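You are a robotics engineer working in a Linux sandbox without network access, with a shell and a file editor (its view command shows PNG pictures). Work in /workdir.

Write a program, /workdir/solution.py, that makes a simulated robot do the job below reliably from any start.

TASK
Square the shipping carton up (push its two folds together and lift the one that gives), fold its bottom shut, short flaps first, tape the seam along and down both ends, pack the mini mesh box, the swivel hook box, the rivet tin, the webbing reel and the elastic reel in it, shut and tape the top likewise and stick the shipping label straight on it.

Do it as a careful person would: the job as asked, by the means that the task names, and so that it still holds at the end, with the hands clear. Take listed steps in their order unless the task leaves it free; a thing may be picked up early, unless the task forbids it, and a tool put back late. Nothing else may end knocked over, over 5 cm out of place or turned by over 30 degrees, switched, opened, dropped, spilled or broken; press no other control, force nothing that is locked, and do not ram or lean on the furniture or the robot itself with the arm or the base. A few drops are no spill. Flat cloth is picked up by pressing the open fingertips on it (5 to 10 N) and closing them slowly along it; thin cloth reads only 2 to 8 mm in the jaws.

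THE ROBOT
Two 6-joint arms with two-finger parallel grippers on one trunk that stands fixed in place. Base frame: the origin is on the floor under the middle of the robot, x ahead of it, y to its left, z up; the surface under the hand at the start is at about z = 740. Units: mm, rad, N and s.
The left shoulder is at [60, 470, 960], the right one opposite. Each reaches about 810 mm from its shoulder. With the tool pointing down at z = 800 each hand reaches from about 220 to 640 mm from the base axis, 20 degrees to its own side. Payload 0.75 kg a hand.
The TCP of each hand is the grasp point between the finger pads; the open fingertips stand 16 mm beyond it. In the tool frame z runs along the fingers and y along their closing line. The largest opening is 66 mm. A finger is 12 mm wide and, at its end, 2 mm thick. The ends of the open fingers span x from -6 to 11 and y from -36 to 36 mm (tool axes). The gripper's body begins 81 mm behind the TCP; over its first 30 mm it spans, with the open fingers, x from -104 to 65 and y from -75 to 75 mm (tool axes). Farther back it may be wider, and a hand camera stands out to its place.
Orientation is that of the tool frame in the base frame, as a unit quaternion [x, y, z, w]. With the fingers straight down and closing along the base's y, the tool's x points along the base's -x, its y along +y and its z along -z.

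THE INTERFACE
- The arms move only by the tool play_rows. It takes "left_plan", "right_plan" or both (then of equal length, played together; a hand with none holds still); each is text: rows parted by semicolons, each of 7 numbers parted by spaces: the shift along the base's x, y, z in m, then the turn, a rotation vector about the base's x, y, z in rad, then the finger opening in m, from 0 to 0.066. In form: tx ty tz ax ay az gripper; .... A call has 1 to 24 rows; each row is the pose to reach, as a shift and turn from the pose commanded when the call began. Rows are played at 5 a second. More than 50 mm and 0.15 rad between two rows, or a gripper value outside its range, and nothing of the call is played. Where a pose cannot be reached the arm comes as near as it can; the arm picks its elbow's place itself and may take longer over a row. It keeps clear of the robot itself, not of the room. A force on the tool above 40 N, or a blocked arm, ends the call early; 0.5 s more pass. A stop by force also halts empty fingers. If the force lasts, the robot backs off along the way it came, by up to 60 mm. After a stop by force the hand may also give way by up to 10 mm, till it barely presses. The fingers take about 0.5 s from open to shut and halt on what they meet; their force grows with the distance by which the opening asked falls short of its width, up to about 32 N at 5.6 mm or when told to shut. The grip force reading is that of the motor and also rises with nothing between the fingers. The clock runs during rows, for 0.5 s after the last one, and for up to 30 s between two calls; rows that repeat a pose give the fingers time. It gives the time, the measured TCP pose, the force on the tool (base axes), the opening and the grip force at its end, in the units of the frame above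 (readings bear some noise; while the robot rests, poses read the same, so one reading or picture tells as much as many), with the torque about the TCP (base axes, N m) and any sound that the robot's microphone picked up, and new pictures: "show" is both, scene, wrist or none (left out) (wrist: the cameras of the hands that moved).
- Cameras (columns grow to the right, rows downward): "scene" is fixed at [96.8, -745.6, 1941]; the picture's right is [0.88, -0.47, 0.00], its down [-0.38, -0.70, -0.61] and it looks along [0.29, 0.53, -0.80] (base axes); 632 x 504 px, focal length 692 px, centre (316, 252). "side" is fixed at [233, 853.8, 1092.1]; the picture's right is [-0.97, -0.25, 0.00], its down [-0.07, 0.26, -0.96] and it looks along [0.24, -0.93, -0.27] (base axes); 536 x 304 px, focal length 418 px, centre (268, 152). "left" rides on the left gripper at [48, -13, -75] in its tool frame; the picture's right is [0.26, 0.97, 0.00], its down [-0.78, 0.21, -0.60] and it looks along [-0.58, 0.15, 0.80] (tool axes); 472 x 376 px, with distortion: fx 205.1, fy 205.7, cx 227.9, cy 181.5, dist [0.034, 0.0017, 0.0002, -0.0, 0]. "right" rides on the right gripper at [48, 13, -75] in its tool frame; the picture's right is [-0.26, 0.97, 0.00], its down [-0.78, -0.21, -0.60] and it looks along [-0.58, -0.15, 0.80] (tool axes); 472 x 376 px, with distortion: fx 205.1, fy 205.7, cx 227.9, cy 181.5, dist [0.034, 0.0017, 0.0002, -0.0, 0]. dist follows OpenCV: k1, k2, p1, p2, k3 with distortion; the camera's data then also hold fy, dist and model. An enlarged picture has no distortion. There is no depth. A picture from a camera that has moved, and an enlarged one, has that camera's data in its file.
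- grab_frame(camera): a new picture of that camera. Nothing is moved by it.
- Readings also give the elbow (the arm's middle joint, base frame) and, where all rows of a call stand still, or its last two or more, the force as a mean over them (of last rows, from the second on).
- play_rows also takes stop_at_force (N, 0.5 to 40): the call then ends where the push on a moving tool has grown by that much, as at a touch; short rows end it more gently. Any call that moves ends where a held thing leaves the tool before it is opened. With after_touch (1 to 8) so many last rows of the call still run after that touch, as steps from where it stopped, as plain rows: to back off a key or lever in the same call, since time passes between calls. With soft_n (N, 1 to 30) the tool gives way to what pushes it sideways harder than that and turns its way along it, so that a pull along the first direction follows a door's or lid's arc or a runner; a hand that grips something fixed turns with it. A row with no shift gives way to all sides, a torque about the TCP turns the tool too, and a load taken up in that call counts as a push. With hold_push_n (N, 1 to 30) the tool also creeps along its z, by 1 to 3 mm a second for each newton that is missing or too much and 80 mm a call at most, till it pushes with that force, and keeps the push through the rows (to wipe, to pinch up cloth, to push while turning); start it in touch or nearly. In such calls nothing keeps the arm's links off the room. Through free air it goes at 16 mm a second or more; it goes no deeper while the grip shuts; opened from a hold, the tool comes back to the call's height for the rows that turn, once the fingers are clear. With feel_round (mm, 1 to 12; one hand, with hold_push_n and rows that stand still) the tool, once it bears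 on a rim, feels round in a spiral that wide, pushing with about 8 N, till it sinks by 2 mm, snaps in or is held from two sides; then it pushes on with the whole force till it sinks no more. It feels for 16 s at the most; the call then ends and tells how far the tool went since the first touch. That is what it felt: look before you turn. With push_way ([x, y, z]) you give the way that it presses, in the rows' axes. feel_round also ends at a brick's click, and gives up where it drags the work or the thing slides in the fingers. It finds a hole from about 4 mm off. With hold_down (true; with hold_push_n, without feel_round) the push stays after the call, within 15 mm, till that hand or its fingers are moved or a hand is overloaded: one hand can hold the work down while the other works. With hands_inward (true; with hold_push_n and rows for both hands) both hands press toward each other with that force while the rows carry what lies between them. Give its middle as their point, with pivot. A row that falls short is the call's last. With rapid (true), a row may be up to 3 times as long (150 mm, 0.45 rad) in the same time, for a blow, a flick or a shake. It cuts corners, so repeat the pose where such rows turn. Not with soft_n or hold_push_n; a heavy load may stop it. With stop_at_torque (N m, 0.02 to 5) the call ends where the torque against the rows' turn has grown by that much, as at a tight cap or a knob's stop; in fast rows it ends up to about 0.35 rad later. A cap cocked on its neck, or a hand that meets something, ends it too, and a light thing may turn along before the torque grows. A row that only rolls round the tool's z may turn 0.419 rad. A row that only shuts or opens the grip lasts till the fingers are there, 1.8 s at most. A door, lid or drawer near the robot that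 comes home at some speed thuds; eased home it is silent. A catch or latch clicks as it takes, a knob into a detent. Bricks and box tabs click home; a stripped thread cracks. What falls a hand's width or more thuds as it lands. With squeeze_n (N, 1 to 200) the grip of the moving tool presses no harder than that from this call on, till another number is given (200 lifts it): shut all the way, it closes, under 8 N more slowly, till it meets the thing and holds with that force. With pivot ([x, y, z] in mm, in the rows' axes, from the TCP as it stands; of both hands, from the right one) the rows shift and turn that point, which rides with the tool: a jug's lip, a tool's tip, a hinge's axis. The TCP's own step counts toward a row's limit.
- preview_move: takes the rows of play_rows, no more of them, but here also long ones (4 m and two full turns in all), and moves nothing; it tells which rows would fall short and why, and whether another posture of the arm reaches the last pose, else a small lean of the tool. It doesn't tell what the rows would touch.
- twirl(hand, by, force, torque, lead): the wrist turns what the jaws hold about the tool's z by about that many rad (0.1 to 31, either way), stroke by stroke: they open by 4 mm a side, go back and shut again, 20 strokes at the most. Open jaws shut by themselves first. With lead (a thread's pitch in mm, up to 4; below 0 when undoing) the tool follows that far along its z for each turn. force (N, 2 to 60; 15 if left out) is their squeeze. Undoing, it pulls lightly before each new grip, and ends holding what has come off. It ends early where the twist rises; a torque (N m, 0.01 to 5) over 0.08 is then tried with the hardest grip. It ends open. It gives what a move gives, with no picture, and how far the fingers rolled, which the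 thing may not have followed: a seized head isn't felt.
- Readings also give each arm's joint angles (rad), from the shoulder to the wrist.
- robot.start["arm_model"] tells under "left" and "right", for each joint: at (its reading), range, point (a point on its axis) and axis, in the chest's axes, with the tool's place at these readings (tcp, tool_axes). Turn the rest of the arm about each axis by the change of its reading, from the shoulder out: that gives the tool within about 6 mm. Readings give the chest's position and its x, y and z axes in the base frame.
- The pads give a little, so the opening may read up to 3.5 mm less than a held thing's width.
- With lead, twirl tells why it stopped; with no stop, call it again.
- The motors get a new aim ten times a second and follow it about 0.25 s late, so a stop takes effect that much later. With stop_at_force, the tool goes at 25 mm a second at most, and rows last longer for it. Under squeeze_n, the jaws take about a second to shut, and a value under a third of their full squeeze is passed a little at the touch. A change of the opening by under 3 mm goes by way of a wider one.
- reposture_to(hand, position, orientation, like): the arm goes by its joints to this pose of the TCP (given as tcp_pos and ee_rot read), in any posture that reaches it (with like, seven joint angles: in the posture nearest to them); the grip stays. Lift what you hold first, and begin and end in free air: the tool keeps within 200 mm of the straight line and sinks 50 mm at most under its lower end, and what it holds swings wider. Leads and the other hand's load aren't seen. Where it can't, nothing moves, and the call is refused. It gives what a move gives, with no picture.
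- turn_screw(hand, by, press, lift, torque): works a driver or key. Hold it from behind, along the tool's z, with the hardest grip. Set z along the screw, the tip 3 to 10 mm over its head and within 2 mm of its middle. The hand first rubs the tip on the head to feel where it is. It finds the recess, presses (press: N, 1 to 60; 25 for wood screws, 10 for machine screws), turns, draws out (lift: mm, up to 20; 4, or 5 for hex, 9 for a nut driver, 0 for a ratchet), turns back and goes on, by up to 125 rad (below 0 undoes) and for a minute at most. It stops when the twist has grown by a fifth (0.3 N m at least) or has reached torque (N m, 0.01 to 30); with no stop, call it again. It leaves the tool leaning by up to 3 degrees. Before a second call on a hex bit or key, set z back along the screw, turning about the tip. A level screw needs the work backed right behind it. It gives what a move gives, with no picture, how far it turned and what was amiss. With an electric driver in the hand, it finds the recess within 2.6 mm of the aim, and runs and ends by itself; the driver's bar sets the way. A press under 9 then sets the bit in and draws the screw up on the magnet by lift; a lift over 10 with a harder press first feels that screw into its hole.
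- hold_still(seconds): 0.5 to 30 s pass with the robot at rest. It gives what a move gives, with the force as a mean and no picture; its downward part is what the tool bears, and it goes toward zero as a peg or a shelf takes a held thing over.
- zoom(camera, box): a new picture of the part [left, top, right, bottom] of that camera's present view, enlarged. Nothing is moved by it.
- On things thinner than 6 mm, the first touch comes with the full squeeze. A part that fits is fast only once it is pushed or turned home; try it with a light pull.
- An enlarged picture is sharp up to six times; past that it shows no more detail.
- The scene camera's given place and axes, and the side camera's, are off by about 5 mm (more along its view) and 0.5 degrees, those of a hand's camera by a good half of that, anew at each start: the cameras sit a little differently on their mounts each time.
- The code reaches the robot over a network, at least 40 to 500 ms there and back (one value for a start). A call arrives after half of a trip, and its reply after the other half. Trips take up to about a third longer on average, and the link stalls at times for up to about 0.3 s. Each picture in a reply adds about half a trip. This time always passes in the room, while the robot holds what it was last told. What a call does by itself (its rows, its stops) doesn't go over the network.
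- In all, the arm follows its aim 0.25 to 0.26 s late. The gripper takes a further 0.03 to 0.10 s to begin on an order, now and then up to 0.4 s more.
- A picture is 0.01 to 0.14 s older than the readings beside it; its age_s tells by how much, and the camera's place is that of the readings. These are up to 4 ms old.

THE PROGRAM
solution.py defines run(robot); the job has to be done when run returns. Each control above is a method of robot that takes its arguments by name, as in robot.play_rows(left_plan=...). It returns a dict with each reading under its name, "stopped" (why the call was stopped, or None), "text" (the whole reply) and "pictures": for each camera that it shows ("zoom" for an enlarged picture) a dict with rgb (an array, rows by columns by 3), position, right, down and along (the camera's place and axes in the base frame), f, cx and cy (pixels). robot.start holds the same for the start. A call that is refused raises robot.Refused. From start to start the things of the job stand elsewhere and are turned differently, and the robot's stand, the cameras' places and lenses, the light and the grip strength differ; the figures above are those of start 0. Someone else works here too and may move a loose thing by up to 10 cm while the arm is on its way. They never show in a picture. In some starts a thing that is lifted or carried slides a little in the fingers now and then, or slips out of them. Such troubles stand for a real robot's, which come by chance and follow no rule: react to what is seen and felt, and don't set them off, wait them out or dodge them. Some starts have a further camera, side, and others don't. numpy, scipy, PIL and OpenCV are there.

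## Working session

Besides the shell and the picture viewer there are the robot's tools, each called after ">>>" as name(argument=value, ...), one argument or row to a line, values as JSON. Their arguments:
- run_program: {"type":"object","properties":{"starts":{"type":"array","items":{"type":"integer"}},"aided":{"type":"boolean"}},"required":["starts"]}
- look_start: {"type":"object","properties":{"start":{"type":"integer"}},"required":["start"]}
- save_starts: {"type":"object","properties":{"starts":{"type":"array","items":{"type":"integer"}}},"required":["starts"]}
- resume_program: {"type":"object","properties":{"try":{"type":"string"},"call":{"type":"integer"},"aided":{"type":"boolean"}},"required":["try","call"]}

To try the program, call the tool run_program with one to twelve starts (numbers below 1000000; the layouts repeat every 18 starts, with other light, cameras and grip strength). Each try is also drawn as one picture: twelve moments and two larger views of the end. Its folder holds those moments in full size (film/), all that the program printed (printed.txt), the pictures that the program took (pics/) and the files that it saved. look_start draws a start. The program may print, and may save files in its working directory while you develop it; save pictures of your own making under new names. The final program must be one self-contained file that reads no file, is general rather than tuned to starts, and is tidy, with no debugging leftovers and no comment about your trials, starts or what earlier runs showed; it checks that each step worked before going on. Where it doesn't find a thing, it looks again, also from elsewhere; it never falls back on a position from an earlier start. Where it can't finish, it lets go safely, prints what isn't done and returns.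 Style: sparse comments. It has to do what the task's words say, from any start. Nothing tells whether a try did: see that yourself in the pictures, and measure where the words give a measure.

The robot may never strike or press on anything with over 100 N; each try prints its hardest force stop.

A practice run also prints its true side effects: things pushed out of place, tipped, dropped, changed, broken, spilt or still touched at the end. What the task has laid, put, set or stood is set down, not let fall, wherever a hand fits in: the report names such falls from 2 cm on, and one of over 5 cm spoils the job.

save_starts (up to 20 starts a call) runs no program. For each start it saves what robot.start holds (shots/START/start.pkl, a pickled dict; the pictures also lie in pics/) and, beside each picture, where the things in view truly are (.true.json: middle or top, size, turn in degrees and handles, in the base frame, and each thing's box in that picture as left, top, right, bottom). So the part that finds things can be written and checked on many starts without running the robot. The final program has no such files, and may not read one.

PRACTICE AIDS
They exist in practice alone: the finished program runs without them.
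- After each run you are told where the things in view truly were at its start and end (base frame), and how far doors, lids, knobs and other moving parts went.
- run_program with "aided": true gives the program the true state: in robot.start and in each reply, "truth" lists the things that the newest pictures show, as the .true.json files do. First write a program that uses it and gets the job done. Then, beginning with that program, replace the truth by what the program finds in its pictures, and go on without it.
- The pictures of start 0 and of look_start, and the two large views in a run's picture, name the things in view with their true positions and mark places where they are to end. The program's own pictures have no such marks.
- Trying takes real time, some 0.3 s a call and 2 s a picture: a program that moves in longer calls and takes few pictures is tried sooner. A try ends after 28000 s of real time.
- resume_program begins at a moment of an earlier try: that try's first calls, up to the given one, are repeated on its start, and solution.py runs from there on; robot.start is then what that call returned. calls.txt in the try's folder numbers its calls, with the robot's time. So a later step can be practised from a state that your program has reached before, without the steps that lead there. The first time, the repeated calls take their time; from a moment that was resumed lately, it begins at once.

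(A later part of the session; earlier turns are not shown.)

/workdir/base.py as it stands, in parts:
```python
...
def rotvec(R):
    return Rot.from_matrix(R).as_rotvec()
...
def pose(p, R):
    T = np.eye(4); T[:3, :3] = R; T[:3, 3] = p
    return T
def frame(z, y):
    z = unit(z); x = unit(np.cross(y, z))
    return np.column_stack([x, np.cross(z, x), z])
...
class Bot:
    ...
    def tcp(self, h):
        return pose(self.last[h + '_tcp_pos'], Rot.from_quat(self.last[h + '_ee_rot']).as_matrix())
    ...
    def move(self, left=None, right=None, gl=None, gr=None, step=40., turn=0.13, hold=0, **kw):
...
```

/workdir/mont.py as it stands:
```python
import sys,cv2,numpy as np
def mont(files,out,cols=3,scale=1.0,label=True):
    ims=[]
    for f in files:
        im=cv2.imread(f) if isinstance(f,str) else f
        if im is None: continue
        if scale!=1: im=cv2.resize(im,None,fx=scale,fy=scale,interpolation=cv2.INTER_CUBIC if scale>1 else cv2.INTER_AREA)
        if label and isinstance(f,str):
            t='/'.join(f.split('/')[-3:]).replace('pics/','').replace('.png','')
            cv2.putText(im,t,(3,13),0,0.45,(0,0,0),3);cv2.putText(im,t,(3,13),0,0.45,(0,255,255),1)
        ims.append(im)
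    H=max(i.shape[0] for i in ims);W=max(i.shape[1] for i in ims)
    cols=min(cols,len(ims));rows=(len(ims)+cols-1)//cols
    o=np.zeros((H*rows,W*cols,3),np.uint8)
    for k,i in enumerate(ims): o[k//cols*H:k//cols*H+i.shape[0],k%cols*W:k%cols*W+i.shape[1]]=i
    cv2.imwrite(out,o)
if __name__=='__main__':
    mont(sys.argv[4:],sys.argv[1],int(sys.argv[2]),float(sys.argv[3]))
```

>>> run_program(
  starts=[12],
  aided=true,
)

```text
start 12: the program ran to its end; ended at 20 s after 24 calls; force stops 0; side effects: none; picture: runs/006_start12/film.png
truly, at the start (base frame, mm): shipping carton middle [395.0, 143.0, 742.0], turned -76.0 degrees; mini mesh box middle [673.0, 500.0, 762.0], turned 6.0 degrees; shipping carton inside top [352.0, 132.0, 828.0], turned -76.0 degrees; swivel hook box middle [637.0, 411.0, 757.0], turned 6.0 degrees; rivet tin middle [739.0, 421.0, 756.0], turned 6.0 degrees; webbing reel middle [641.0, 324.0, 759.0], turned 6.0 degrees; elastic reel middle [740.0, 334.0, 765.0], turned 6.0 degrees; shipping label middle [640.0, -303.0, 815.0], turned -93.0 degrees; shipping carton back bottom flap middle [346.0, -45.0, 752.0], turned to 0.0 degrees (shut 90.0, open 0.0); shipping carton back wall middle [437.0, -22.0, 752.0], turned to 178.0 degrees (shut 90.0, open 0.0); shipping carton front bottom flap middle [304.0, 120.0, 742.0], turned to 0.0 degrees (shut 90.0, open 0.0); shipping carton back top flap middle [528.0, 1.0, 752.0], turned to 0.0 degrees (shut 90.0, open 0.0); shipping carton left bottom flap middle [299.0, 155.0, 749.0], turned to 0.0 degrees (shut 90.0, open 0.0); shipping carton left wall middle [386.0, 177.0, 749.0], turned to 2.0 degrees (shut 90.0, open 0.0); shipping carton front top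 flap middle [486.0, 166.0, 742.0], turned to 0.0 degrees (shut 90.0, open 0.0); blue tape gun middle [410.0, -294.0, 769.0], turned 0.0 degrees
truly, at the end (base frame, mm): shipping carton middle [395.0, 143.0, 742.0], turned -76.0 degrees; mini mesh box middle [673.0, 500.0, 762.0], turned 6.0 degrees; shipping carton inside top [352.0, 132.0, 828.0], turned -76.0 degrees; swivel hook box middle [637.0, 411.0, 757.0], turned 6.0 degrees; rivet tin middle [739.0, 421.0, 756.0], turned 6.0 degrees; webbing reel middle [641.0, 324.0, 759.0], turned 6.0 degrees; elastic reel middle [740.0, 334.0, 765.0], turned 6.0 degrees; shipping label middle [640.0, -303.0, 815.0], turned -93.0 degrees; blue tape gun middle [410.0, -294.0, 769.0], turned 0.0 degrees; shipping carton left wall middle [386.0, 177.0, 749.0], turned to 2.0 degrees (shut 90.0, open 0.0); shipping carton right wall middle [445.0, -56.0, 745.0], turned to 2.0 degrees (shut 90.0, open 0.0); shipping carton right bottom flap middle [358.0, -78.0, 745.0], turned to -0.0 degrees (shut 90.0, open 0.0); shipping carton left top flap middle [474.0, 199.0, 749.0], turned to 0.0 degrees (shut 90.0, open 0.0); shipping carton back wall middle [437.0, -22.0, 752.0], turned to 178.0 degrees (shut 90.0, open 0.0); shipping carton back bottom flap middle [346.0, -45.0, 752.0], turned to 0.0 degrees (shut 90.0, open 0.0); shipping carton left bottom flap middle [299.0, 155.0, 749.0], turned to 0.0 degrees (shut 90.0, open 0.0)
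truly, parts that move: shipping carton back bottom flap turns from 90 (shut) to 0 (open) degrees: 0 at the start, 0 to 0 on the way, 0 at the end; shipping carton back wall turns from 90 (shut) to 0 (open) degrees: 178 at the start, 178 to 178 on the way, 178 at the end; shipping carton front bottom flap turns from 90 (shut) to 0 (open) degrees: 0 at the start, 0 to 0 on the way, 0 at the end; shipping carton back top flap turns from 90 (shut) to 0 (open) degrees: 0 at the start, 0 to 0 on the way, 0 at the end; shipping carton left bottom flap turns from 90 (shut) to 0 (open) degrees: 0 at the start, 0 to 0 on the way, 0 at the end; shipping carton left wall turns from 90 (shut) to 0 (open) degrees: 2 at the start, 2 to 2 on the way, 2 at the end; shipping carton front top flap turns from 90 (shut) to 0 (open) degrees: 0 at the start, 0 to 0 on the way, 0 at the end; shipping carton right wall turns from 90 (shut) to 0 (open) degrees: 2 at the start, 2 to 2 on the way, 2 at the end
ot_top_z': [744.0, 780.0]}
{'name': 'shipping carton inside', 'top': [352.0, 132.0, 828.0], 'size': [228.0, 158.0], 'yaw': -76.0}
{'name': 'swivel hook box', 'centre': [637.0, 411.0, 757.0], 'size': [75.0, 48.0, 26.0], 'yaw': 6.0, 'tilt': 0, 'foot_top_z': [744.0, 770.0]}
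{'name': 'rivet tin', 'centre': [739.0, 421.0, 756.0], 'size': [52.0, 52.0, 24.0], 'yaw': 6.0, 'tilt': 0, 'foot_top_z': [744.0, 768.0]}
{'name': 'webbing reel', 'centre': [641.0, 324.0, 759.0], 'size': [56.0, 56.0, 30.0], 'yaw': 6.0, 'tilt': 0, 'foot_top_z': [744.0, 774.0]}
{'name': 'elastic reel', 'centre': [740.0, 334.0, 765.0], 'size': [52.0, 52.0, 42.0], 'yaw': 6.0, 'tilt': 0, 'foot_top_z': [744.0, 786.0]}
{'name': 'shipping label', 'centre': [640.0, -303.0, 815.0], 'size': [76.0, 114.0, 0.0], 'yaw': -93.0, 'tilt': 0, 'foot_top_z': [814.0, 816.0]}
{'name': 'blue tape gun', 'centre': [410.0, -294.0, 769.0], 'size': [307.0, 125.0, 58.0], 'yaw': 0.0, 'tilt': 0, 'foot_top_z': [740.0, 798.0], 'handles': [[317.0, -311.0, 769.0]]}
{'name': 'shipping carton left wall', 'centre': [386.0, 177.0, 749.0], 'moves': 'turns', 'axis': [-0.97, -0.24, 0.0], 'pivot': [407.0, 95.0, 750.0], 'now': 2.0, 'shut_open': [90.0, 0.0]}
{'name': 'shipping carton right wall', 'centre': [445.0, -56.0, 745.0], 'moves': 'turns', 'axis': [-0.97, -0.24, 0.0], 'pivot': [424.0, 27.0, 743.0], 'now': 2.0, 'shut_open': [90.0, 0.0]}
{'name': 'shipping carton right bottom flap', 'centre': [358.0, -78.0, 745.0], 'handles': [[318.0, -60.0, 744.0]], 'moves': 'turns', 'axis': [-0.24, 0.97, -0.03], 'pivot': [400.0, -67.0, 745.0], 'now': -0.0, 'shut_open': [90.0, 0.0]}
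{'name': 'shipping carton left top flap', 'centre': [474.0, 199.0, 749.0], 'handles': [[507.0, 208.0, 749.0]], 'moves': 'turns', 'axis': [-0.24, 0.97, -0.03], 'pivot': [432.0, 189.0, 749.0], 'now': 0.0, 'shut_open': [90.0, 0.0]}
{'name': 'shipping carton back wall', 'centre': [437.0, -22.0, 752.0], 'moves': 'turns', 'axis': [-0.97, -0.24, 0.0], 'pivot': [466.0, -138.0, 750.0], 'now': 178.0, 'shut_open': [90.0, 0.0]}
{'name': 'shipping carton back bottom flap', 'centre': [346.0, -45.0, 752.0], 'handles': [[321.0, -91.0, 752.0]], 'moves': 'turns', 'axis': [0.24, -0.97, 0.0], 'pivot': [388.0, -34.0, 752.0], 'now': 0.0, 'shut_open': [90.0, 0.0]}
{'name': 'shipping carton left bottom flap', 'centre': [299.0, 155.0, 749.0], 'handles': [[272.0, 120.0, 750.0]], 'moves': 'turns', 'axis': [0.24, -0.97, 0.03], 'pivot': [341.0, 166.0, 749.0], 'now': 0.0, 'shut_open': [90.0, 0.0]}
```

```bash
cd /workdir; d=$(ls -d runs/* | tail -1); python3 mont.py v/a.png 3 1.3 $d/pics/*zoom.png; ls $d/pics | grep png
```

```text
000_left.png
000_right.png
000_scene.png
000_side.png
003_right.png
004_zoom.png
006_right.png
007_zoom.png
010_right.png
011_zoom.png
014_right.png
015_zoom.png
019_right.png
020_zoom.png
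024_left.png
025_zoom.png
026_scene.png
027_side.png
```

View /workdir/v/a.png

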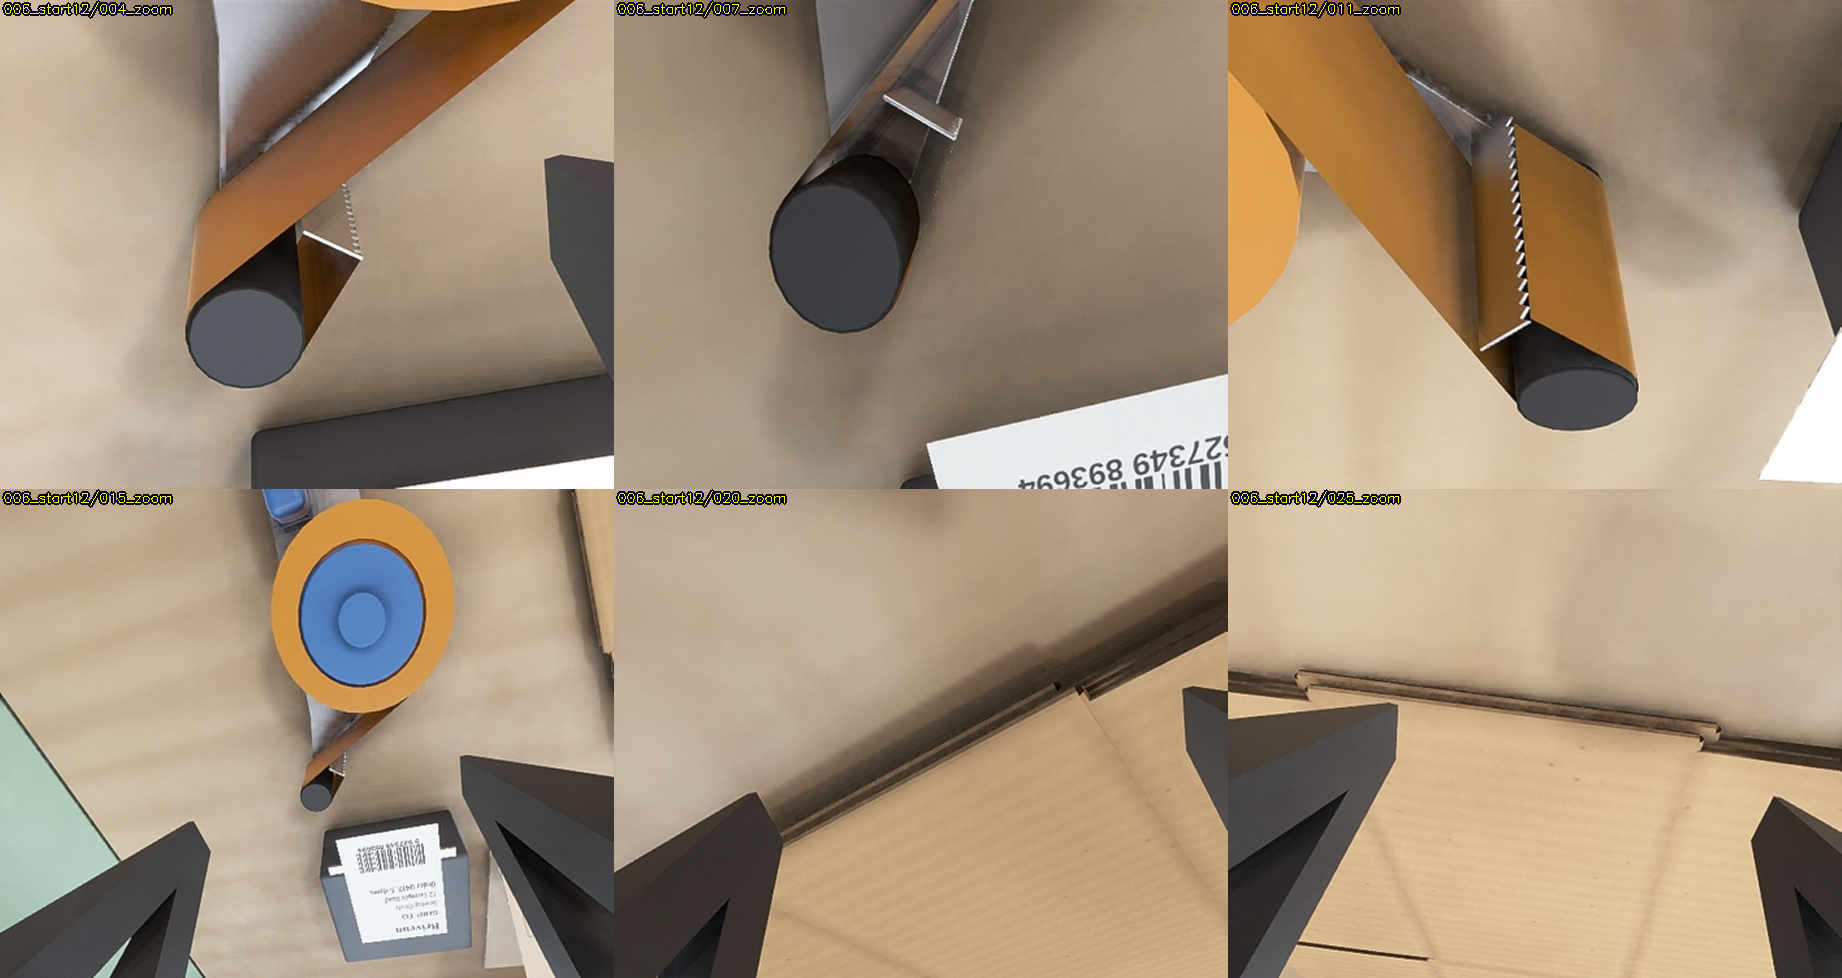

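```bash
cd /workdir; cat > dv.py <<'E'
import json,cv2,numpy as np,glob,pickle
def load(f):
    c=json.load(open(f.replace('.png','.json')))
    for k in ('position','right','down','along'): c[k]=np.array(c[k])
    c['rgb']=cv2.imread(f)[...,::-1].copy()
    return c
def proj(c,P):
    d=np.asarray(P,float)-c['position'];z=d@c['along'];x=d@c['right']/z;y=d@c['down']/z
    if c.get('dist') is not None:
        k=c['dist'];r=x*x+y*y;s=1+k[0]*r+k[1]*r*r
        x,y=x*s+2*k[2]*x*y+k[3]*(r+2*x*x),y*s+k[2]*(r+2*y*y)+2*k[3]*x*y
    return np.stack([c['cx']+c['f']*x,c['cy']+c.get('fy',c['f'])*y],-1)
def ortho(c,x0,x1,y0,y1,z,s=1.,grid=50):
    X,Y=np.meshgrid(np.arange(x0,x1,1/s),np.arange(y1,y0,-1/s))
    uv=proj(c,np.stack([X,Y,X*0+z],-1)).astype(np.float32)
    im=cv2.remap(c['rgb'][...,::-1],uv[...,0]-.5,uv[...,1]-.5,cv2.INTER_CUBIC).copy()
    if grid:
        for x in range(int(np.ceil(x0/grid))*grid,int(x1),grid):
            u=int((x-x0)*s);cv2.line(im,(u,0),(u,9999),(0,200,0),1);cv2.putText(im,str(x),(u+2,12),0,.4,(0,255,255))
        for y in range(int(np.ceil(y0/grid))*grid,int(y1),grid):
            v=int((y1-y)*s);cv2.line(im,(0,v),(9999,v),(0,200,0),1);cv2.putText(im,str(y),(2,v-2),0,.4,(0,255,255))
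    return im
E
python3 - <<'E'
from dv import *
from mont import mont
ims=[ortho(load(f),240,600,-370,-210,z,2.5,20) for f,z in (('runs/006_start12/pics/015_zoom.png',795),('runs/004_start12/pics/001_right.png',795),('runs/004_start12/pics/008_right.png',785),('runs/006_start12/pics/004_zoom.png',795),('runs/006_start12/pics/007_zoom.png',795),('runs/006_start12/pics/026_scene.png',795))]
mont(ims,'v/a.png',2)
E
```

```text
(no output)
```

View /workdir/v/a.png

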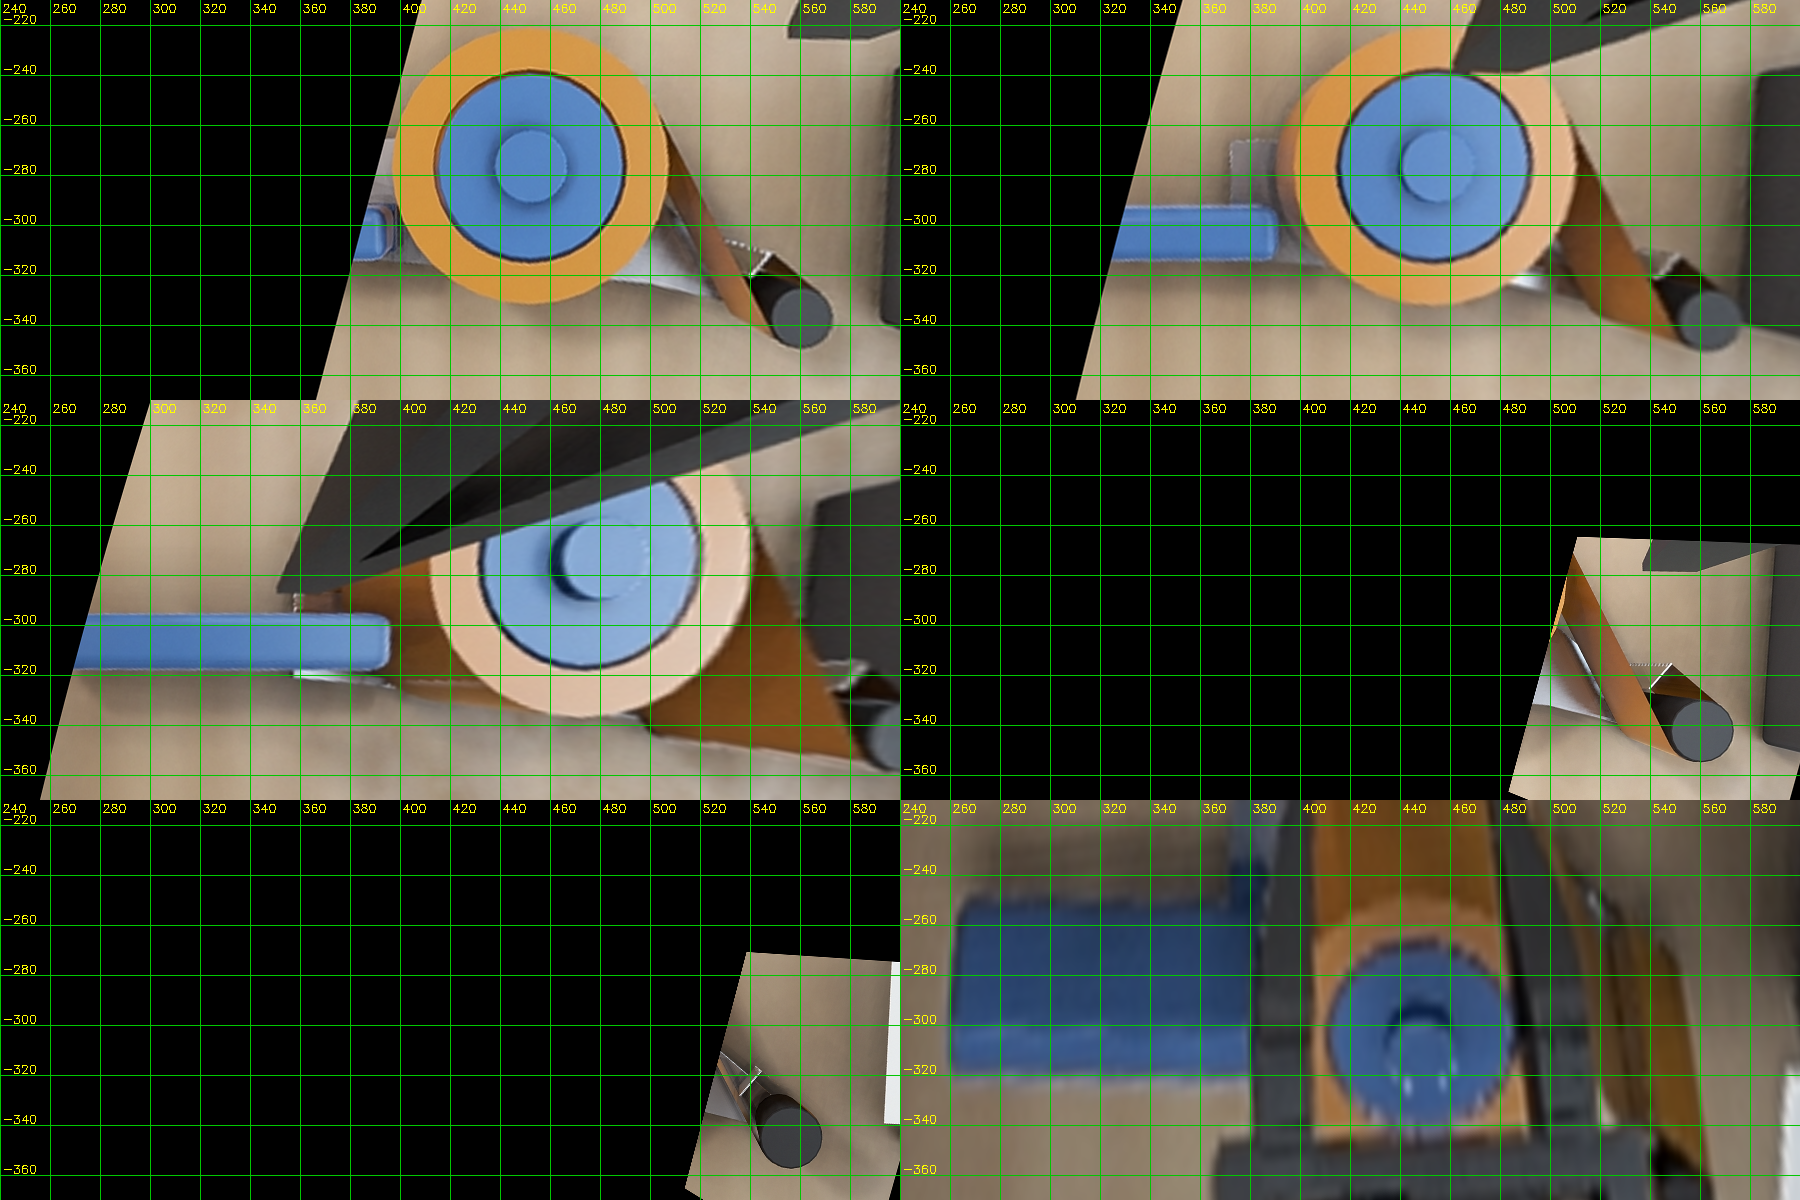

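```bash
cd /workdir
python3 - <<'E'
from dv import *
from mont import mont
ims=[ortho(load(f),100,900,-600,600,z,0.9,50) for f,z in (('shots/2/pics/000_scene.png',750),('shots/13/pics/000_scene.png',740))]
ims.append(ortho(load('runs/006_start12/pics/000_scene.png'),200,620,-220,320,751,2,20)[:,:700])
mont(ims,'v/a.png',3)
E
```

```text
(no output)
```

View /workdir/v/a.png

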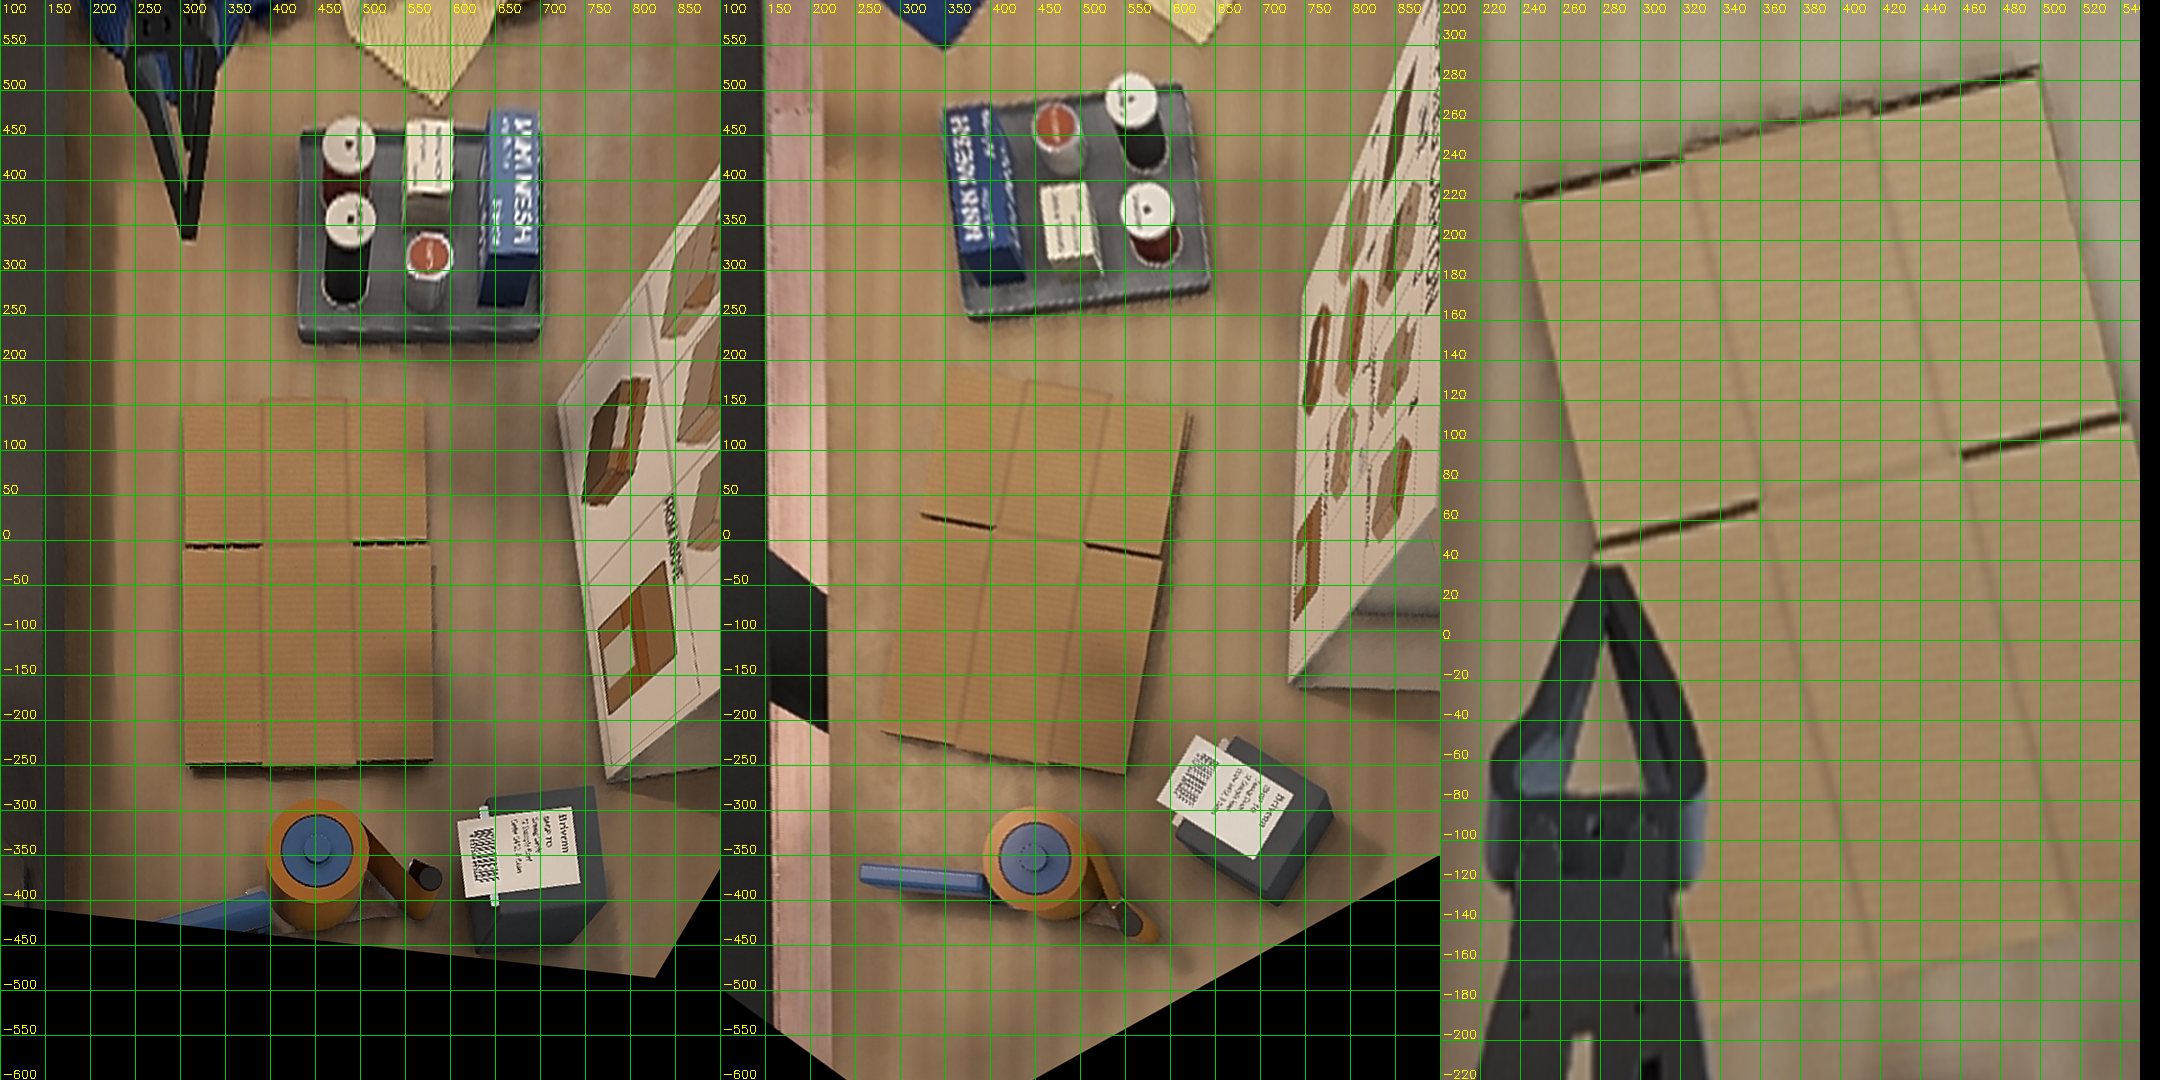

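```bash
cd /workdir
cat > dev.py <<'E'
from base import *
np.set_printoptions(precision=1,suppress=True,linewidth=200)
class Dev(Bot):
    def __init__(s,robot):
        super().__init__(robot); s.T={}; s.up(robot.start)
    def up(s,r):
        s.now={t['name'].replace('shipping carton ','').replace('shipping ',''):t for t in r.get('truth') or []}
        s.T.update(s.now)
    def snap(s,tag='',cams=('scene',),full=False):
        seen={}
        for c in cams:
            s.up(s.r.grab_frame(camera=c)); seen.update(s.now)
        o=f'[{tag}] t={s.last["clock"]} '
        for n,t in sorted(seen.items()):
            if 'now' in t: o+=''.join(w[0] for w in n.split()).upper()+f'={t["now"]:.0f} '
            elif n in('carton','blue tape gun','label') or 'tape' in n: o+=f'{n}{np.array(t.get("centre",t.get("top"))).astype(int)}y{t.get("yaw")}t{t.get("tilt")} '
        print(o)
        if full:
            for t in seen.values(): print(t)
    def st(s,hs=('left','right')):
        o=''
        for h in hs:
            T=s.tcp(h);C=s.cmd[h]
            o+=f'{h[0]} p{T[:3,3]} e{T[:3,3]-C[:3,3]} r{np.degrees(rotvec(T[:3,:3]@C[:3,:3].T))} F{np.array(s.last[h+"_wrist_force"])} g{s.last[h+"_grip_width"]} | '
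        print('   ',o)
def tip(p,R,d=16): return pose(np.array(p)-R[:,2]*d,R)
Z=np.array([0,0,1.])
E
cat > solution.py <<'E'
import sys
sys.path.insert(0,'/workdir')
from dev import *
def run(robot):
    b=Dev(robot)
    c=b.T['carton'];a=np.radians(c['yaw']);u=np.array([np.cos(a),np.sin(a),0]);v=np.cross(Z,u);o=np.array(c['centre']);o[2]=740
    t=np.radians(45)
    RL=frame(u*np.sin(t)-Z*np.cos(t),v); RR=frame(-u*np.sin(t)-Z*np.cos(t),-v)
    L=lambda s,z:tip(o+u*s+Z*z,RL); R=lambda s,z:tip(o+u*s+Z*z,RR)
    b.move(left=L(-135,120),right=R(305,120),gl=40,gr=40);b.st()
    b.move(left=L(-135,15),right=R(305,15),step=25);b.st()
    b.move(left=L(-135,0),right=R(305,0),step=8);b.st()
    b.snap('down',('scene','left','right'))
    b.move(left=L(-120,0),right=R(285,0),step=5);b.st()
    b.snap('push',('scene','left','right'))
    for ph in (5,10,20,35,50,65,80,90,97):
        p=np.radians(ph)
        b.move(right=R(112+166*np.cos(p),160*np.sin(p)),step=10);b.st()
        b.snap(ph)
    b.move(right=R(200,200),step=20);b.snap('rel')
    robot.hold_still(seconds=5);b.snap('5s')
E
cat > pr.sh <<'E'
#!/bin/bash
cd /workdir; d=$(ls -d runs/* | tail -1); echo $d; cat $d/printed.txt | cut -c1-${W:-260} | tail -${N:-60}
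E
chmod +x pr.sh
```

```text
(no output)
```

>>> run_program(
  starts=[2],
  aided=true,
)

```text
start 2: the program ran to its end; ended at 31 s after 32 calls; force stops 2, the hardest at 42 N; side effects: none; picture: runs/007_start2/film.png
truly, at the start (base frame, mm): shipping carton middle [436.0, 31.0, 742.0], turned -89.0 degrees; mini mesh box middle [652.0, 328.0, 762.0], turned -90.0 degrees; shipping carton inside top [392.0, 30.0, 828.0], turned -89.0 degrees; swivel hook box middle [567.0, 372.0, 757.0], turned -90.0 degrees; rivet tin middle [567.0, 270.0, 756.0], turned -90.0 degrees; webbing reel middle [480.0, 377.0, 759.0], turned -90.0 degrees; elastic reel middle [480.0, 277.0, 765.0], turned -90.0 degrees; shipping label middle [646.0, -401.0, 815.0], turned -83.0 degrees; shipping carton back bottom flap middle [345.0, -141.0, 752.0], turned to 0.0 degrees (shut 90.0, open 0.0); shipping carton right bottom flap middle [350.0, -176.0, 745.0], turned to -0.0 degrees (shut 90.0, open 0.0); shipping carton back wall middle [439.0, -139.0, 752.0], turned to 178.0 degrees (shut 90.0, open 0.0); shipping carton front bottom flap middle [342.0, 29.0, 742.0], turned to 0.0 degrees (shut 90.0, open 0.0); shipping carton right wall middle [440.0, -174.0, 745.0], turned to 2.0 degrees (shut 90.0, open 0.0); shipping carton left bottom flap middle [346.0, 65.0, 749.0], turned to 0.0 degrees (shut 90.0, open 0.0); shipping carton left wall middle [436.0, 66.0, 749.0], turned to 2.0 degrees (shut 90.0, open 0.0); shipping carton back top flap middle [533.0, -137.0, 752.0], turned to 0.0 degrees (shut 90.0, open 0.0)
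truly, at the end (base frame, mm): shipping carton middle [436.0, 31.0, 742.0], turned -89.0 degrees; mini mesh box middle [652.0, 328.0, 762.0], turned -90.0 degrees; shipping carton inside top [392.0, 30.0, 828.0], turned -89.0 degrees; swivel hook box middle [567.0, 372.0, 757.0], turned -90.0 degrees; rivet tin middle [567.0, 270.0, 756.0], turned -90.0 degrees; webbing reel middle [480.0, 377.0, 759.0], turned -90.0 degrees; elastic reel middle [480.0, 277.0, 765.0], turned -90.0 degrees; shipping label middle [646.0, -401.0, 815.0], turned -83.0 degrees; shipping carton left wall middle [436.0, 66.0, 749.0], turned to 2.0 degrees (shut 90.0, open 0.0); shipping carton left bottom flap middle [346.0, 65.0, 749.0], turned to 0.0 degrees (shut 90.0, open 0.0); shipping carton left top flap middle [526.0, 68.0, 749.0], turned to 0.0 degrees (shut 90.0, open 0.0); shipping carton front bottom flap middle [342.0, 29.0, 742.0], turned to 0.0 degrees (shut 90.0, open 0.0); shipping carton front top flap middle [530.0, 32.0, 742.0], turned to 0.0 degrees (shut 90.0, open 0.0); shipping carton back wall middle [439.0, -139.0, 752.0], turned to 178.0 degrees (shut 90.0, open 0.0); shipping carton right wall middle [440.0, -174.0, 745.0], turned to 2.0 degrees (shut 90.0, open 0.0); shipping carton back bottom flap middle [345.0, -141.0, 752.0], turned to 0.0 degrees (shut 90.0, open 0.0)
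truly, parts that move: shipping carton back bottom flap turns from 90 (shut) to 0 (open) degrees: 0 at the start, 0 to 0 on the way, 0 at the end; shipping carton right bottom flap turns from 90 (shut) to 0 (open) degrees: -0 at the start, -0 to -0 on the way, -0 at the end; shipping carton back wall turns from 90 (shut) to 0 (open) degrees: 178 at the start, 178 to 178 on the way, 178 at the end; shipping carton front bottom flap turns from 90 (shut) to 0 (open) degrees: 0 at the start, 0 to 0 on the way, 0 at the end; shipping carton right wall turns from 90 (shut) to 0 (open) degrees: 2 at the start, 2 to 2 on the way, 2 at the end; shipping carton left bottom flap turns from 90 (shut) to 0 (open) degrees: 0 at the start, 0 to 0 on the way, 0 at the end; shipping carton left wall turns from 90 (shut) to 0 (open) degrees: 2 at the start, 2 to 2 on the way, 2 at the end; shipping carton back top flap turns from 90 (shut) to 0 (open) degrees: 0 at the start, 0 to 0 on the way, 0 at the end
 
[10] t=11.8 BW=178 blue tape gun[ 425 -388  772]y16.0t9 carton[436  31 742]y-89.0t0 label[ 646 -401  815]y-83.0t0 LBF=0 LTF=0 LW=2 RBF=-0 RTF=-0 RW=2 
    l p[435.8 175.6 763.5] e[-0.3  0.1  0.1] r[-0.  -0.  -0.1] F[-0.2  0.7  1.7] g39.8 | r p[ 441.  -250.2  798. ] e[ 0.1 -1.9 -8. ] r[-0.4 -0.1  0.4] F[ 5.1  1.5 -4.7] g40.1 | 
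[20] t=13.3 BBF=0 BW=178 blue tape gun[ 426 -393  769]y16.0t0 carton[436  31 742]y-89.0t0 label[ 646 -401  815]y-83.0t0 LBF=0 LW=2 RBF=-0 RTF=-0 RW=2 
    l p[435.8 175.6 763.5] e[-0.3  0.1  0.1] r[-0.  -0.  -0.1] F[-0.2  0.2  1.4] g40.0 | r p[ 436.8 -231.7  832.6] e[ -3.7  -3.4 -10.5] r[-0.7  0.7  0.4] F[-0.7  0.  -4. ] g40.1 | 
[35] t=15.1 BBF=0 BW=178 carton[436  31 742]y-89.0t0 label[ 646 -401  815]y-83.0t0 LBF=0 LTF=0 LW=2 RBF=-0 RTF=-0 RW=2 
    l p[435.7 175.6 763.5] e[-0.4  0.1  0.1] r[-0.  -0.  -0.1] F[-0.2 -0.6  0.4] g39.8 | r p[ 437.3 -202.4  861.7] e[ -2.7  -3.4 -12.2] r[-0.9  0.9  0.5] F[-0.7  0.  -5.3] g40.1 | 
[50] t=16.8 BBF=0 BW=178 carton[436  31 742]y-89.0t0 label[ 646 -401  815]y-83.0t0 LBF=0 LTF=0 LW=2 RBF=-0 RTF=-0 RW=2 
    l p[435.7 175.6 763.5] e[-0.4  0.1  0.1] r[-0.  -0.  -0.1] F[0.3 0.4 0.5] g39.8 | r p[ 435.9 -166.   882.9] e[ -3.5  -3.6 -13.4] r[-1.   1.1  0.7] F[ 0.4  0.1 -3.5] g40.1 | 
[65] t=18.6 BBF=0 BTF=0 BW=178 carton[436  31 742]y-89.0t0 label[ 646 -401  815]y-83.0t0 LBF=0 LTF=0 LW=2 RBF=-0 RW=2 
    l p[435.7 175.6 763.5] e[-0.4  0.1  0.1] r[-0.  -0.  -0.1] F[-0.3 -0.9 -0.2] g39.8 | r p[ 437.2 -123.8  905.9] e[-1.5 -2.7 -3. ] r[-0.5 -0.2  0.8] F[-5.5 -3.   0.9] g40.1 | 
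[80] t=20.4 BBF=0 BW=178 carton[436  31 742]y-89.0t0 FBF=0 FTF=0 label[ 646 -401  815]y-83.0t0 LBF=0 LTF=0 LW=2 RW=2 
    l p[435.7 175.6 763.5] e[-0.4  0.1  0.1] r[-0.  -0.  -0.1] F[ 0.6 -0.5 -0.1] g39.8 | r p[436.3 -95.7 908.4] e[-1.9 -3.4 -2.9] r[-0.6 -0.3  0.7] F[-4.4 -4.1  1. ] g40.1 | 
[90] t=21.8 BBF=0 BW=178 carton[436  31 742]y-89.0t0 FBF=0 FTF=0 label[ 646 -401  815]y-83.0t0 LBF=0 LTF=0 LW=2 RW=2 
    l p[435.7 175.6 763.5] e[-0.4  0.1  0.1] r[-0.  -0.  -0.1] F[ 1.2 -0.1  0.8] g39.8 | r p[436.9 -76.2 907.1] e[-0.9 -4.1 -3. ] r[-0.7 -0.3  0.7] F[-5.4 -3.9 -0.8] g40.1 | 
[97] t=23.2 BBF=0 BW=178 carton[436  31 742]y-89.0t0 FBF=0 FTF=0 label[ 646 -401  815]y-83.0t0 LBF=0 LTF=0 LW=2 RW=2 
[rel] t=25.2 BBF=0 BW=178 carton[436  31 742]y-89.0t0 FBF=0 FTF=0 label[ 646 -401  815]y-83.0t0 LBF=0 LTF=0 LW=2 RW=2 
[5s] t=25.2 BBF=0 BW=178 carton[436  31 742]y-89.0t0 FBF=0 FTF=0 label[ 646 -401  815]y-83.0t0 LBF=0 LTF=0 LW=2 RW=2
```

```bash
cd /workdir; ./pr.sh; d=$(ls -d runs/* | tail -1); python3 mont.py v/a.png 4 0.75 $(ls $d/pics/*scene.png | tail -12)
```

```text
runs/007_start2
right_ee_rot: [-0.648, 0.649, 0.287, 0.277]
right_wrist_force: [6.1, 0.9, 0.9]
right_moment: [-0.5, -0.02, 0.08]
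right_grip_width: 40.1
right_grasp_force: 0.2
right_joint angles: [0.119, 0.614, 0.0, 1.923, 1.147, 0.923, -2.335]
right_elbow: [282.4, -445.8, 1171.0]
left joints allow a turn about the tool's z of: [0.698, -5.236]
right joints allow a turn about the tool's z of: [5.236, -0.698]
chest position: [-0.1, 0.2, 959.8]
chest axes: [[1.0, 0.0, 0.0002], [0.0, 1.0, -0.0001], [-0.0002, 0.0001, 1.0]]
stops so far: 1, the hardest at 40 N
stopped in row 2 (right hand): the force on the tool passed its limit at 40 N (the readings are from after the stop); the commanded pose is now the measured one
    l p[427.2 179.4 763.8] e[0. 0. 0.] r[0. 0. 0.] F[-1.6  2.3  4.5] g39.3 | r p[ 446.7 -277.7  787.6] e[0. 0. 0.] r[0. 0. 0.] F[6.1 0.9 0.9] g40.1 | 
[down] t=6.2 BBF=0 BW=178 blue tape gun[ 419 -399  772]y16.0t9 carton[436  31 742]y-89.0t0 label[ 646 -401  815]y-83.0t0 LBF=0 LTF=0 LW=2 RBF=-0 RTF=-0 RW=2 
STOP clock: 8.7
left_tcp_pos: [436.1, 175.5, 763.4]
left_ee_rot: [0.642, 0.662, -0.275, 0.273]
left_wrist_force: [-0.7, 0.1, 1.1]
left_moment: [0.1, -0.06, 0.13]
left_grip_width: 39.8
left_grasp_force: 0.1
left_joint angles: [0.386, 0.693, 0.0, 1.861, 1.335, 0.744, -2.267]
left_elbow: [280.1, 381.0, 1153.2]
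right_tcp_pos: [453.2, -276.3, 787.0]
right_ee_rot: [-0.627, 0.67, 0.281, 0.28]
right_wrist_force: [-0.1, 0.9, 3.3]
right_moment: [-0.79, -0.06, -0.23]
right_grip_width: 40.1
right_grasp_force: 0.0
right_joint angles: [0.124, 0.614, 0.0, 1.925, 1.178, 0.892, -2.302]
right_elbow: [281.8, -443.9, 1171.4]
left joints allow a turn about the tool's z of: [0.698, -5.236]
right joints allow a turn about the tool's z of: [5.236, -0.698]
chest position: [-0.0, 0.2, 959.8]
chest axes: [[1.0, 0.0, 0.0002], [0.0, 1.0, -0.0001], [-0.0002, 0.0001, 1.0]]
stops so far: 2, the hardest at 42 N
stopped in row 7 (right hand): the force on the tool passed its limit at 42 N (the readings are from after the stop); the commanded pose is now the measured one
    l p[436.1 175.5 763.4] e[0. 0. 0.] r[0. 0. 0.] F[-0.7  0.1  1.1] g39.8 | r p[ 453.2 -276.3  787. ] e[0. 0. 0.] r[0. 0. 0.] F[-0.1  0.9  3.3] g40.1 | 
[push] t=8.7 BW=178 blue tape gun[ 420 -397  772]y15.0t9 carton[436  31 742]y-89.0t0 label[ 646 -401  815]y-83.0t0 LBF=0 LTF=0 LW=2 RBF=-0 RTF=-0 RW=2 
    l p[435.9 175.5 763.4] e[-0.2  0.   0. ] r[-0.  -0.  -0.1] F[ 1.2 -0.1  0.1] g40.0 | r p[ 455.  -267.2  785.2] e[14.  -9.6 19.9] r[ 0.8 -1.2 -2.3] F[-7.2 -7.6 35.7] g40.1 | 
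[5] t=10.6 BW=178 blue tape gun[ 425 -388  772]y16.0t9 carton[436  31 742]y-89.0t0 label[ 646 -401  815]y-83.0t0 LBF=0 LTF=0 LW=2 RBF=-0 RTF=-0 RW=2 
    l p[435.9 175.6 763.4] e[-0.2  0.1  0. ] r[-0.  -0.  -0.1] F[-0.8  0.4  1.2] g40.2 | r p[ 452.8 -266.7  784.8] e[ 11.8 -11.    5.7] r[ 0.1 -1.5 -1.2] F[ 5.1 -3.5  9.5] g40.1 | 
[10] t=11.8 BW=178 blue tape gun[ 425 -388  772]y16.0t9 carton[436  31 742]y-89.0t0 label[ 646 -401  815]y-83.0t0 LBF=0 LTF=0 LW=2 RBF=-0 RTF=-0 RW=2 
    l p[435.8 175.6 763.5] e[-0.3  0.1  0.1] r[-0.  -0.  -0.1] F[-0.2  0.7  1.7] g39.8 | r p[ 441.  -250.2  798. ] e[ 0.1 -1.9 -8. ] r[-0.4 -0.1  0.4] F[ 5.1  1.5 -4.7] g40.1 | 
[20] t=13.3 BBF=0 BW=178 blue tape gun[ 426 -393  769]y16.0t0 carton[436  31 742]y-89.0t0 label[ 646 -401  815]y-83.0t0 LBF=0 LW=2 RBF=-0 RTF=-0 RW=2 
    l p[435.8 175.6 763.5] e[-0.3  0.1  0.1] r[-0.  -0.  -0.1] F[-0.2  0.2  1.4] g40.0 | r p[ 436.8 -231.7  832.6] e[ -3.7  -3.4 -10.5] r[-0.7  0.7  0.4] F[-0.7  0.  -4. ] g40.1 | 
[35] t=15.1 BBF=0 BW=178 carton[436  31 742]y-89.0t0 label[ 646 -401  815]y-83.0t0 LBF=0 LTF=0 LW=2 RBF=-0 RTF=-0 RW=2 
    l p[435.7 175.6 763.5] e[-0.4  0.1  0.1] r[-0.  -0.  -0.1] F[-0.2 -0.6  0.4] g39.8 | r p[ 437.3 -202.4  861.7] e[ -2.7  -3.4 -12.2] r[-0.9  0.9  0.5] F[-0.7  0.  -5.3] g40.1 | 
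[50] t=16.8 BBF=0 BW=178 carton[436  31 742]y-89.0t0 label[ 646 -401  815]y-83.0t0 LBF=0 LTF=0 LW=2 RBF=-0 RTF=-0 RW=2 
    l p[435.7 175.6 763.5] e[-0.4  0.1  0.1] r[-0.  -0.  -0.1] F[0.3 0.4 0.5] g39.8 | r p[ 435.9 -166.   882.9] e[ -3.5  -3.6 -13.4] r[-1.   1.1  0.7] F[ 0.4  0.1 -3.5] g40.1 | 
[65] t=18.6 BBF=0 BTF=0 BW=178 carton[436  31 742]y-89.0t0 label[ 646 -401  815]y-83.0t0 LBF=0 LTF=0 LW=2 RBF=-0 RW=2 
    l p[435.7 175.6 763.5] e[-0.4  0.1  0.1] r[-0.  -0.  -0.1] F[-0.3 -0.9 -0.2] g39.8 | r p[ 437.2 -123.8  905.9] e[-1.5 -2.7 -3. ] r[-0.5 -0.2  0.8] F[-5.5 -3.   0.9] g40.1 | 
[80] t=20.4 BBF=0 BW=178 carton[436  31 742]y-89.0t0 FBF=0 FTF=0 label[ 646 -401  815]y-83.0t0 LBF=0 LTF=0 LW=2 RW=2 
    l p[435.7 175.6 763.5] e[-0.4  0.1  0.1] r[-0.  -0.  -0.1] F[ 0.6 -0.5 -0.1] g39.8 | r p[436.3 -95.7 908.4] e[-1.9 -3.4 -2.9] r[-0.6 -0.3  0.7] F[-4.4 -4.1  1. ] g40.1 | 
[90] t=21.8 BBF=0 BW=178 carton[436  31 742]y-89.0t0 FBF=0 FTF=0 label[ 646 -401  815]y-83.0t0 LBF=0 LTF=0 LW=2 RW=2 
    l p[435.7 175.6 763.5] e[-0.4  0.1  0.1] r[-0.  -0.  -0.1] F[ 1.2 -0.1  0.8] g39.8 | r p[436.9 -76.2 907.1] e[-0.9 -4.1 -3. ] r[-0.7 -0.3  0.7] F[-5.4 -3.9 -0.8] g40.1 | 
[97] t=23.2 BBF=0 BW=178 carton[436  31 742]y-89.0t0 FBF=0 FTF=0 label[ 646 -401  815]y-83.0t0 LBF=0 LTF=0 LW=2 RW=2 
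[rel] t=25.2 BBF=0 BW=178 carton[436  31 742]y-89.0t0 FBF=0 FTF=0 label[ 646 -401  815]y-83.0t0 LBF=0 LTF=0 LW=2 RW=2 
[5s] t=25.2 BBF=0 BW=178 carton[436  31 742]y-89.0t0 FBF=0 FTF=0 label[ 646 -401  815]y-83.0t0 LBF=0 LTF=0 LW=2 RW=2 
```

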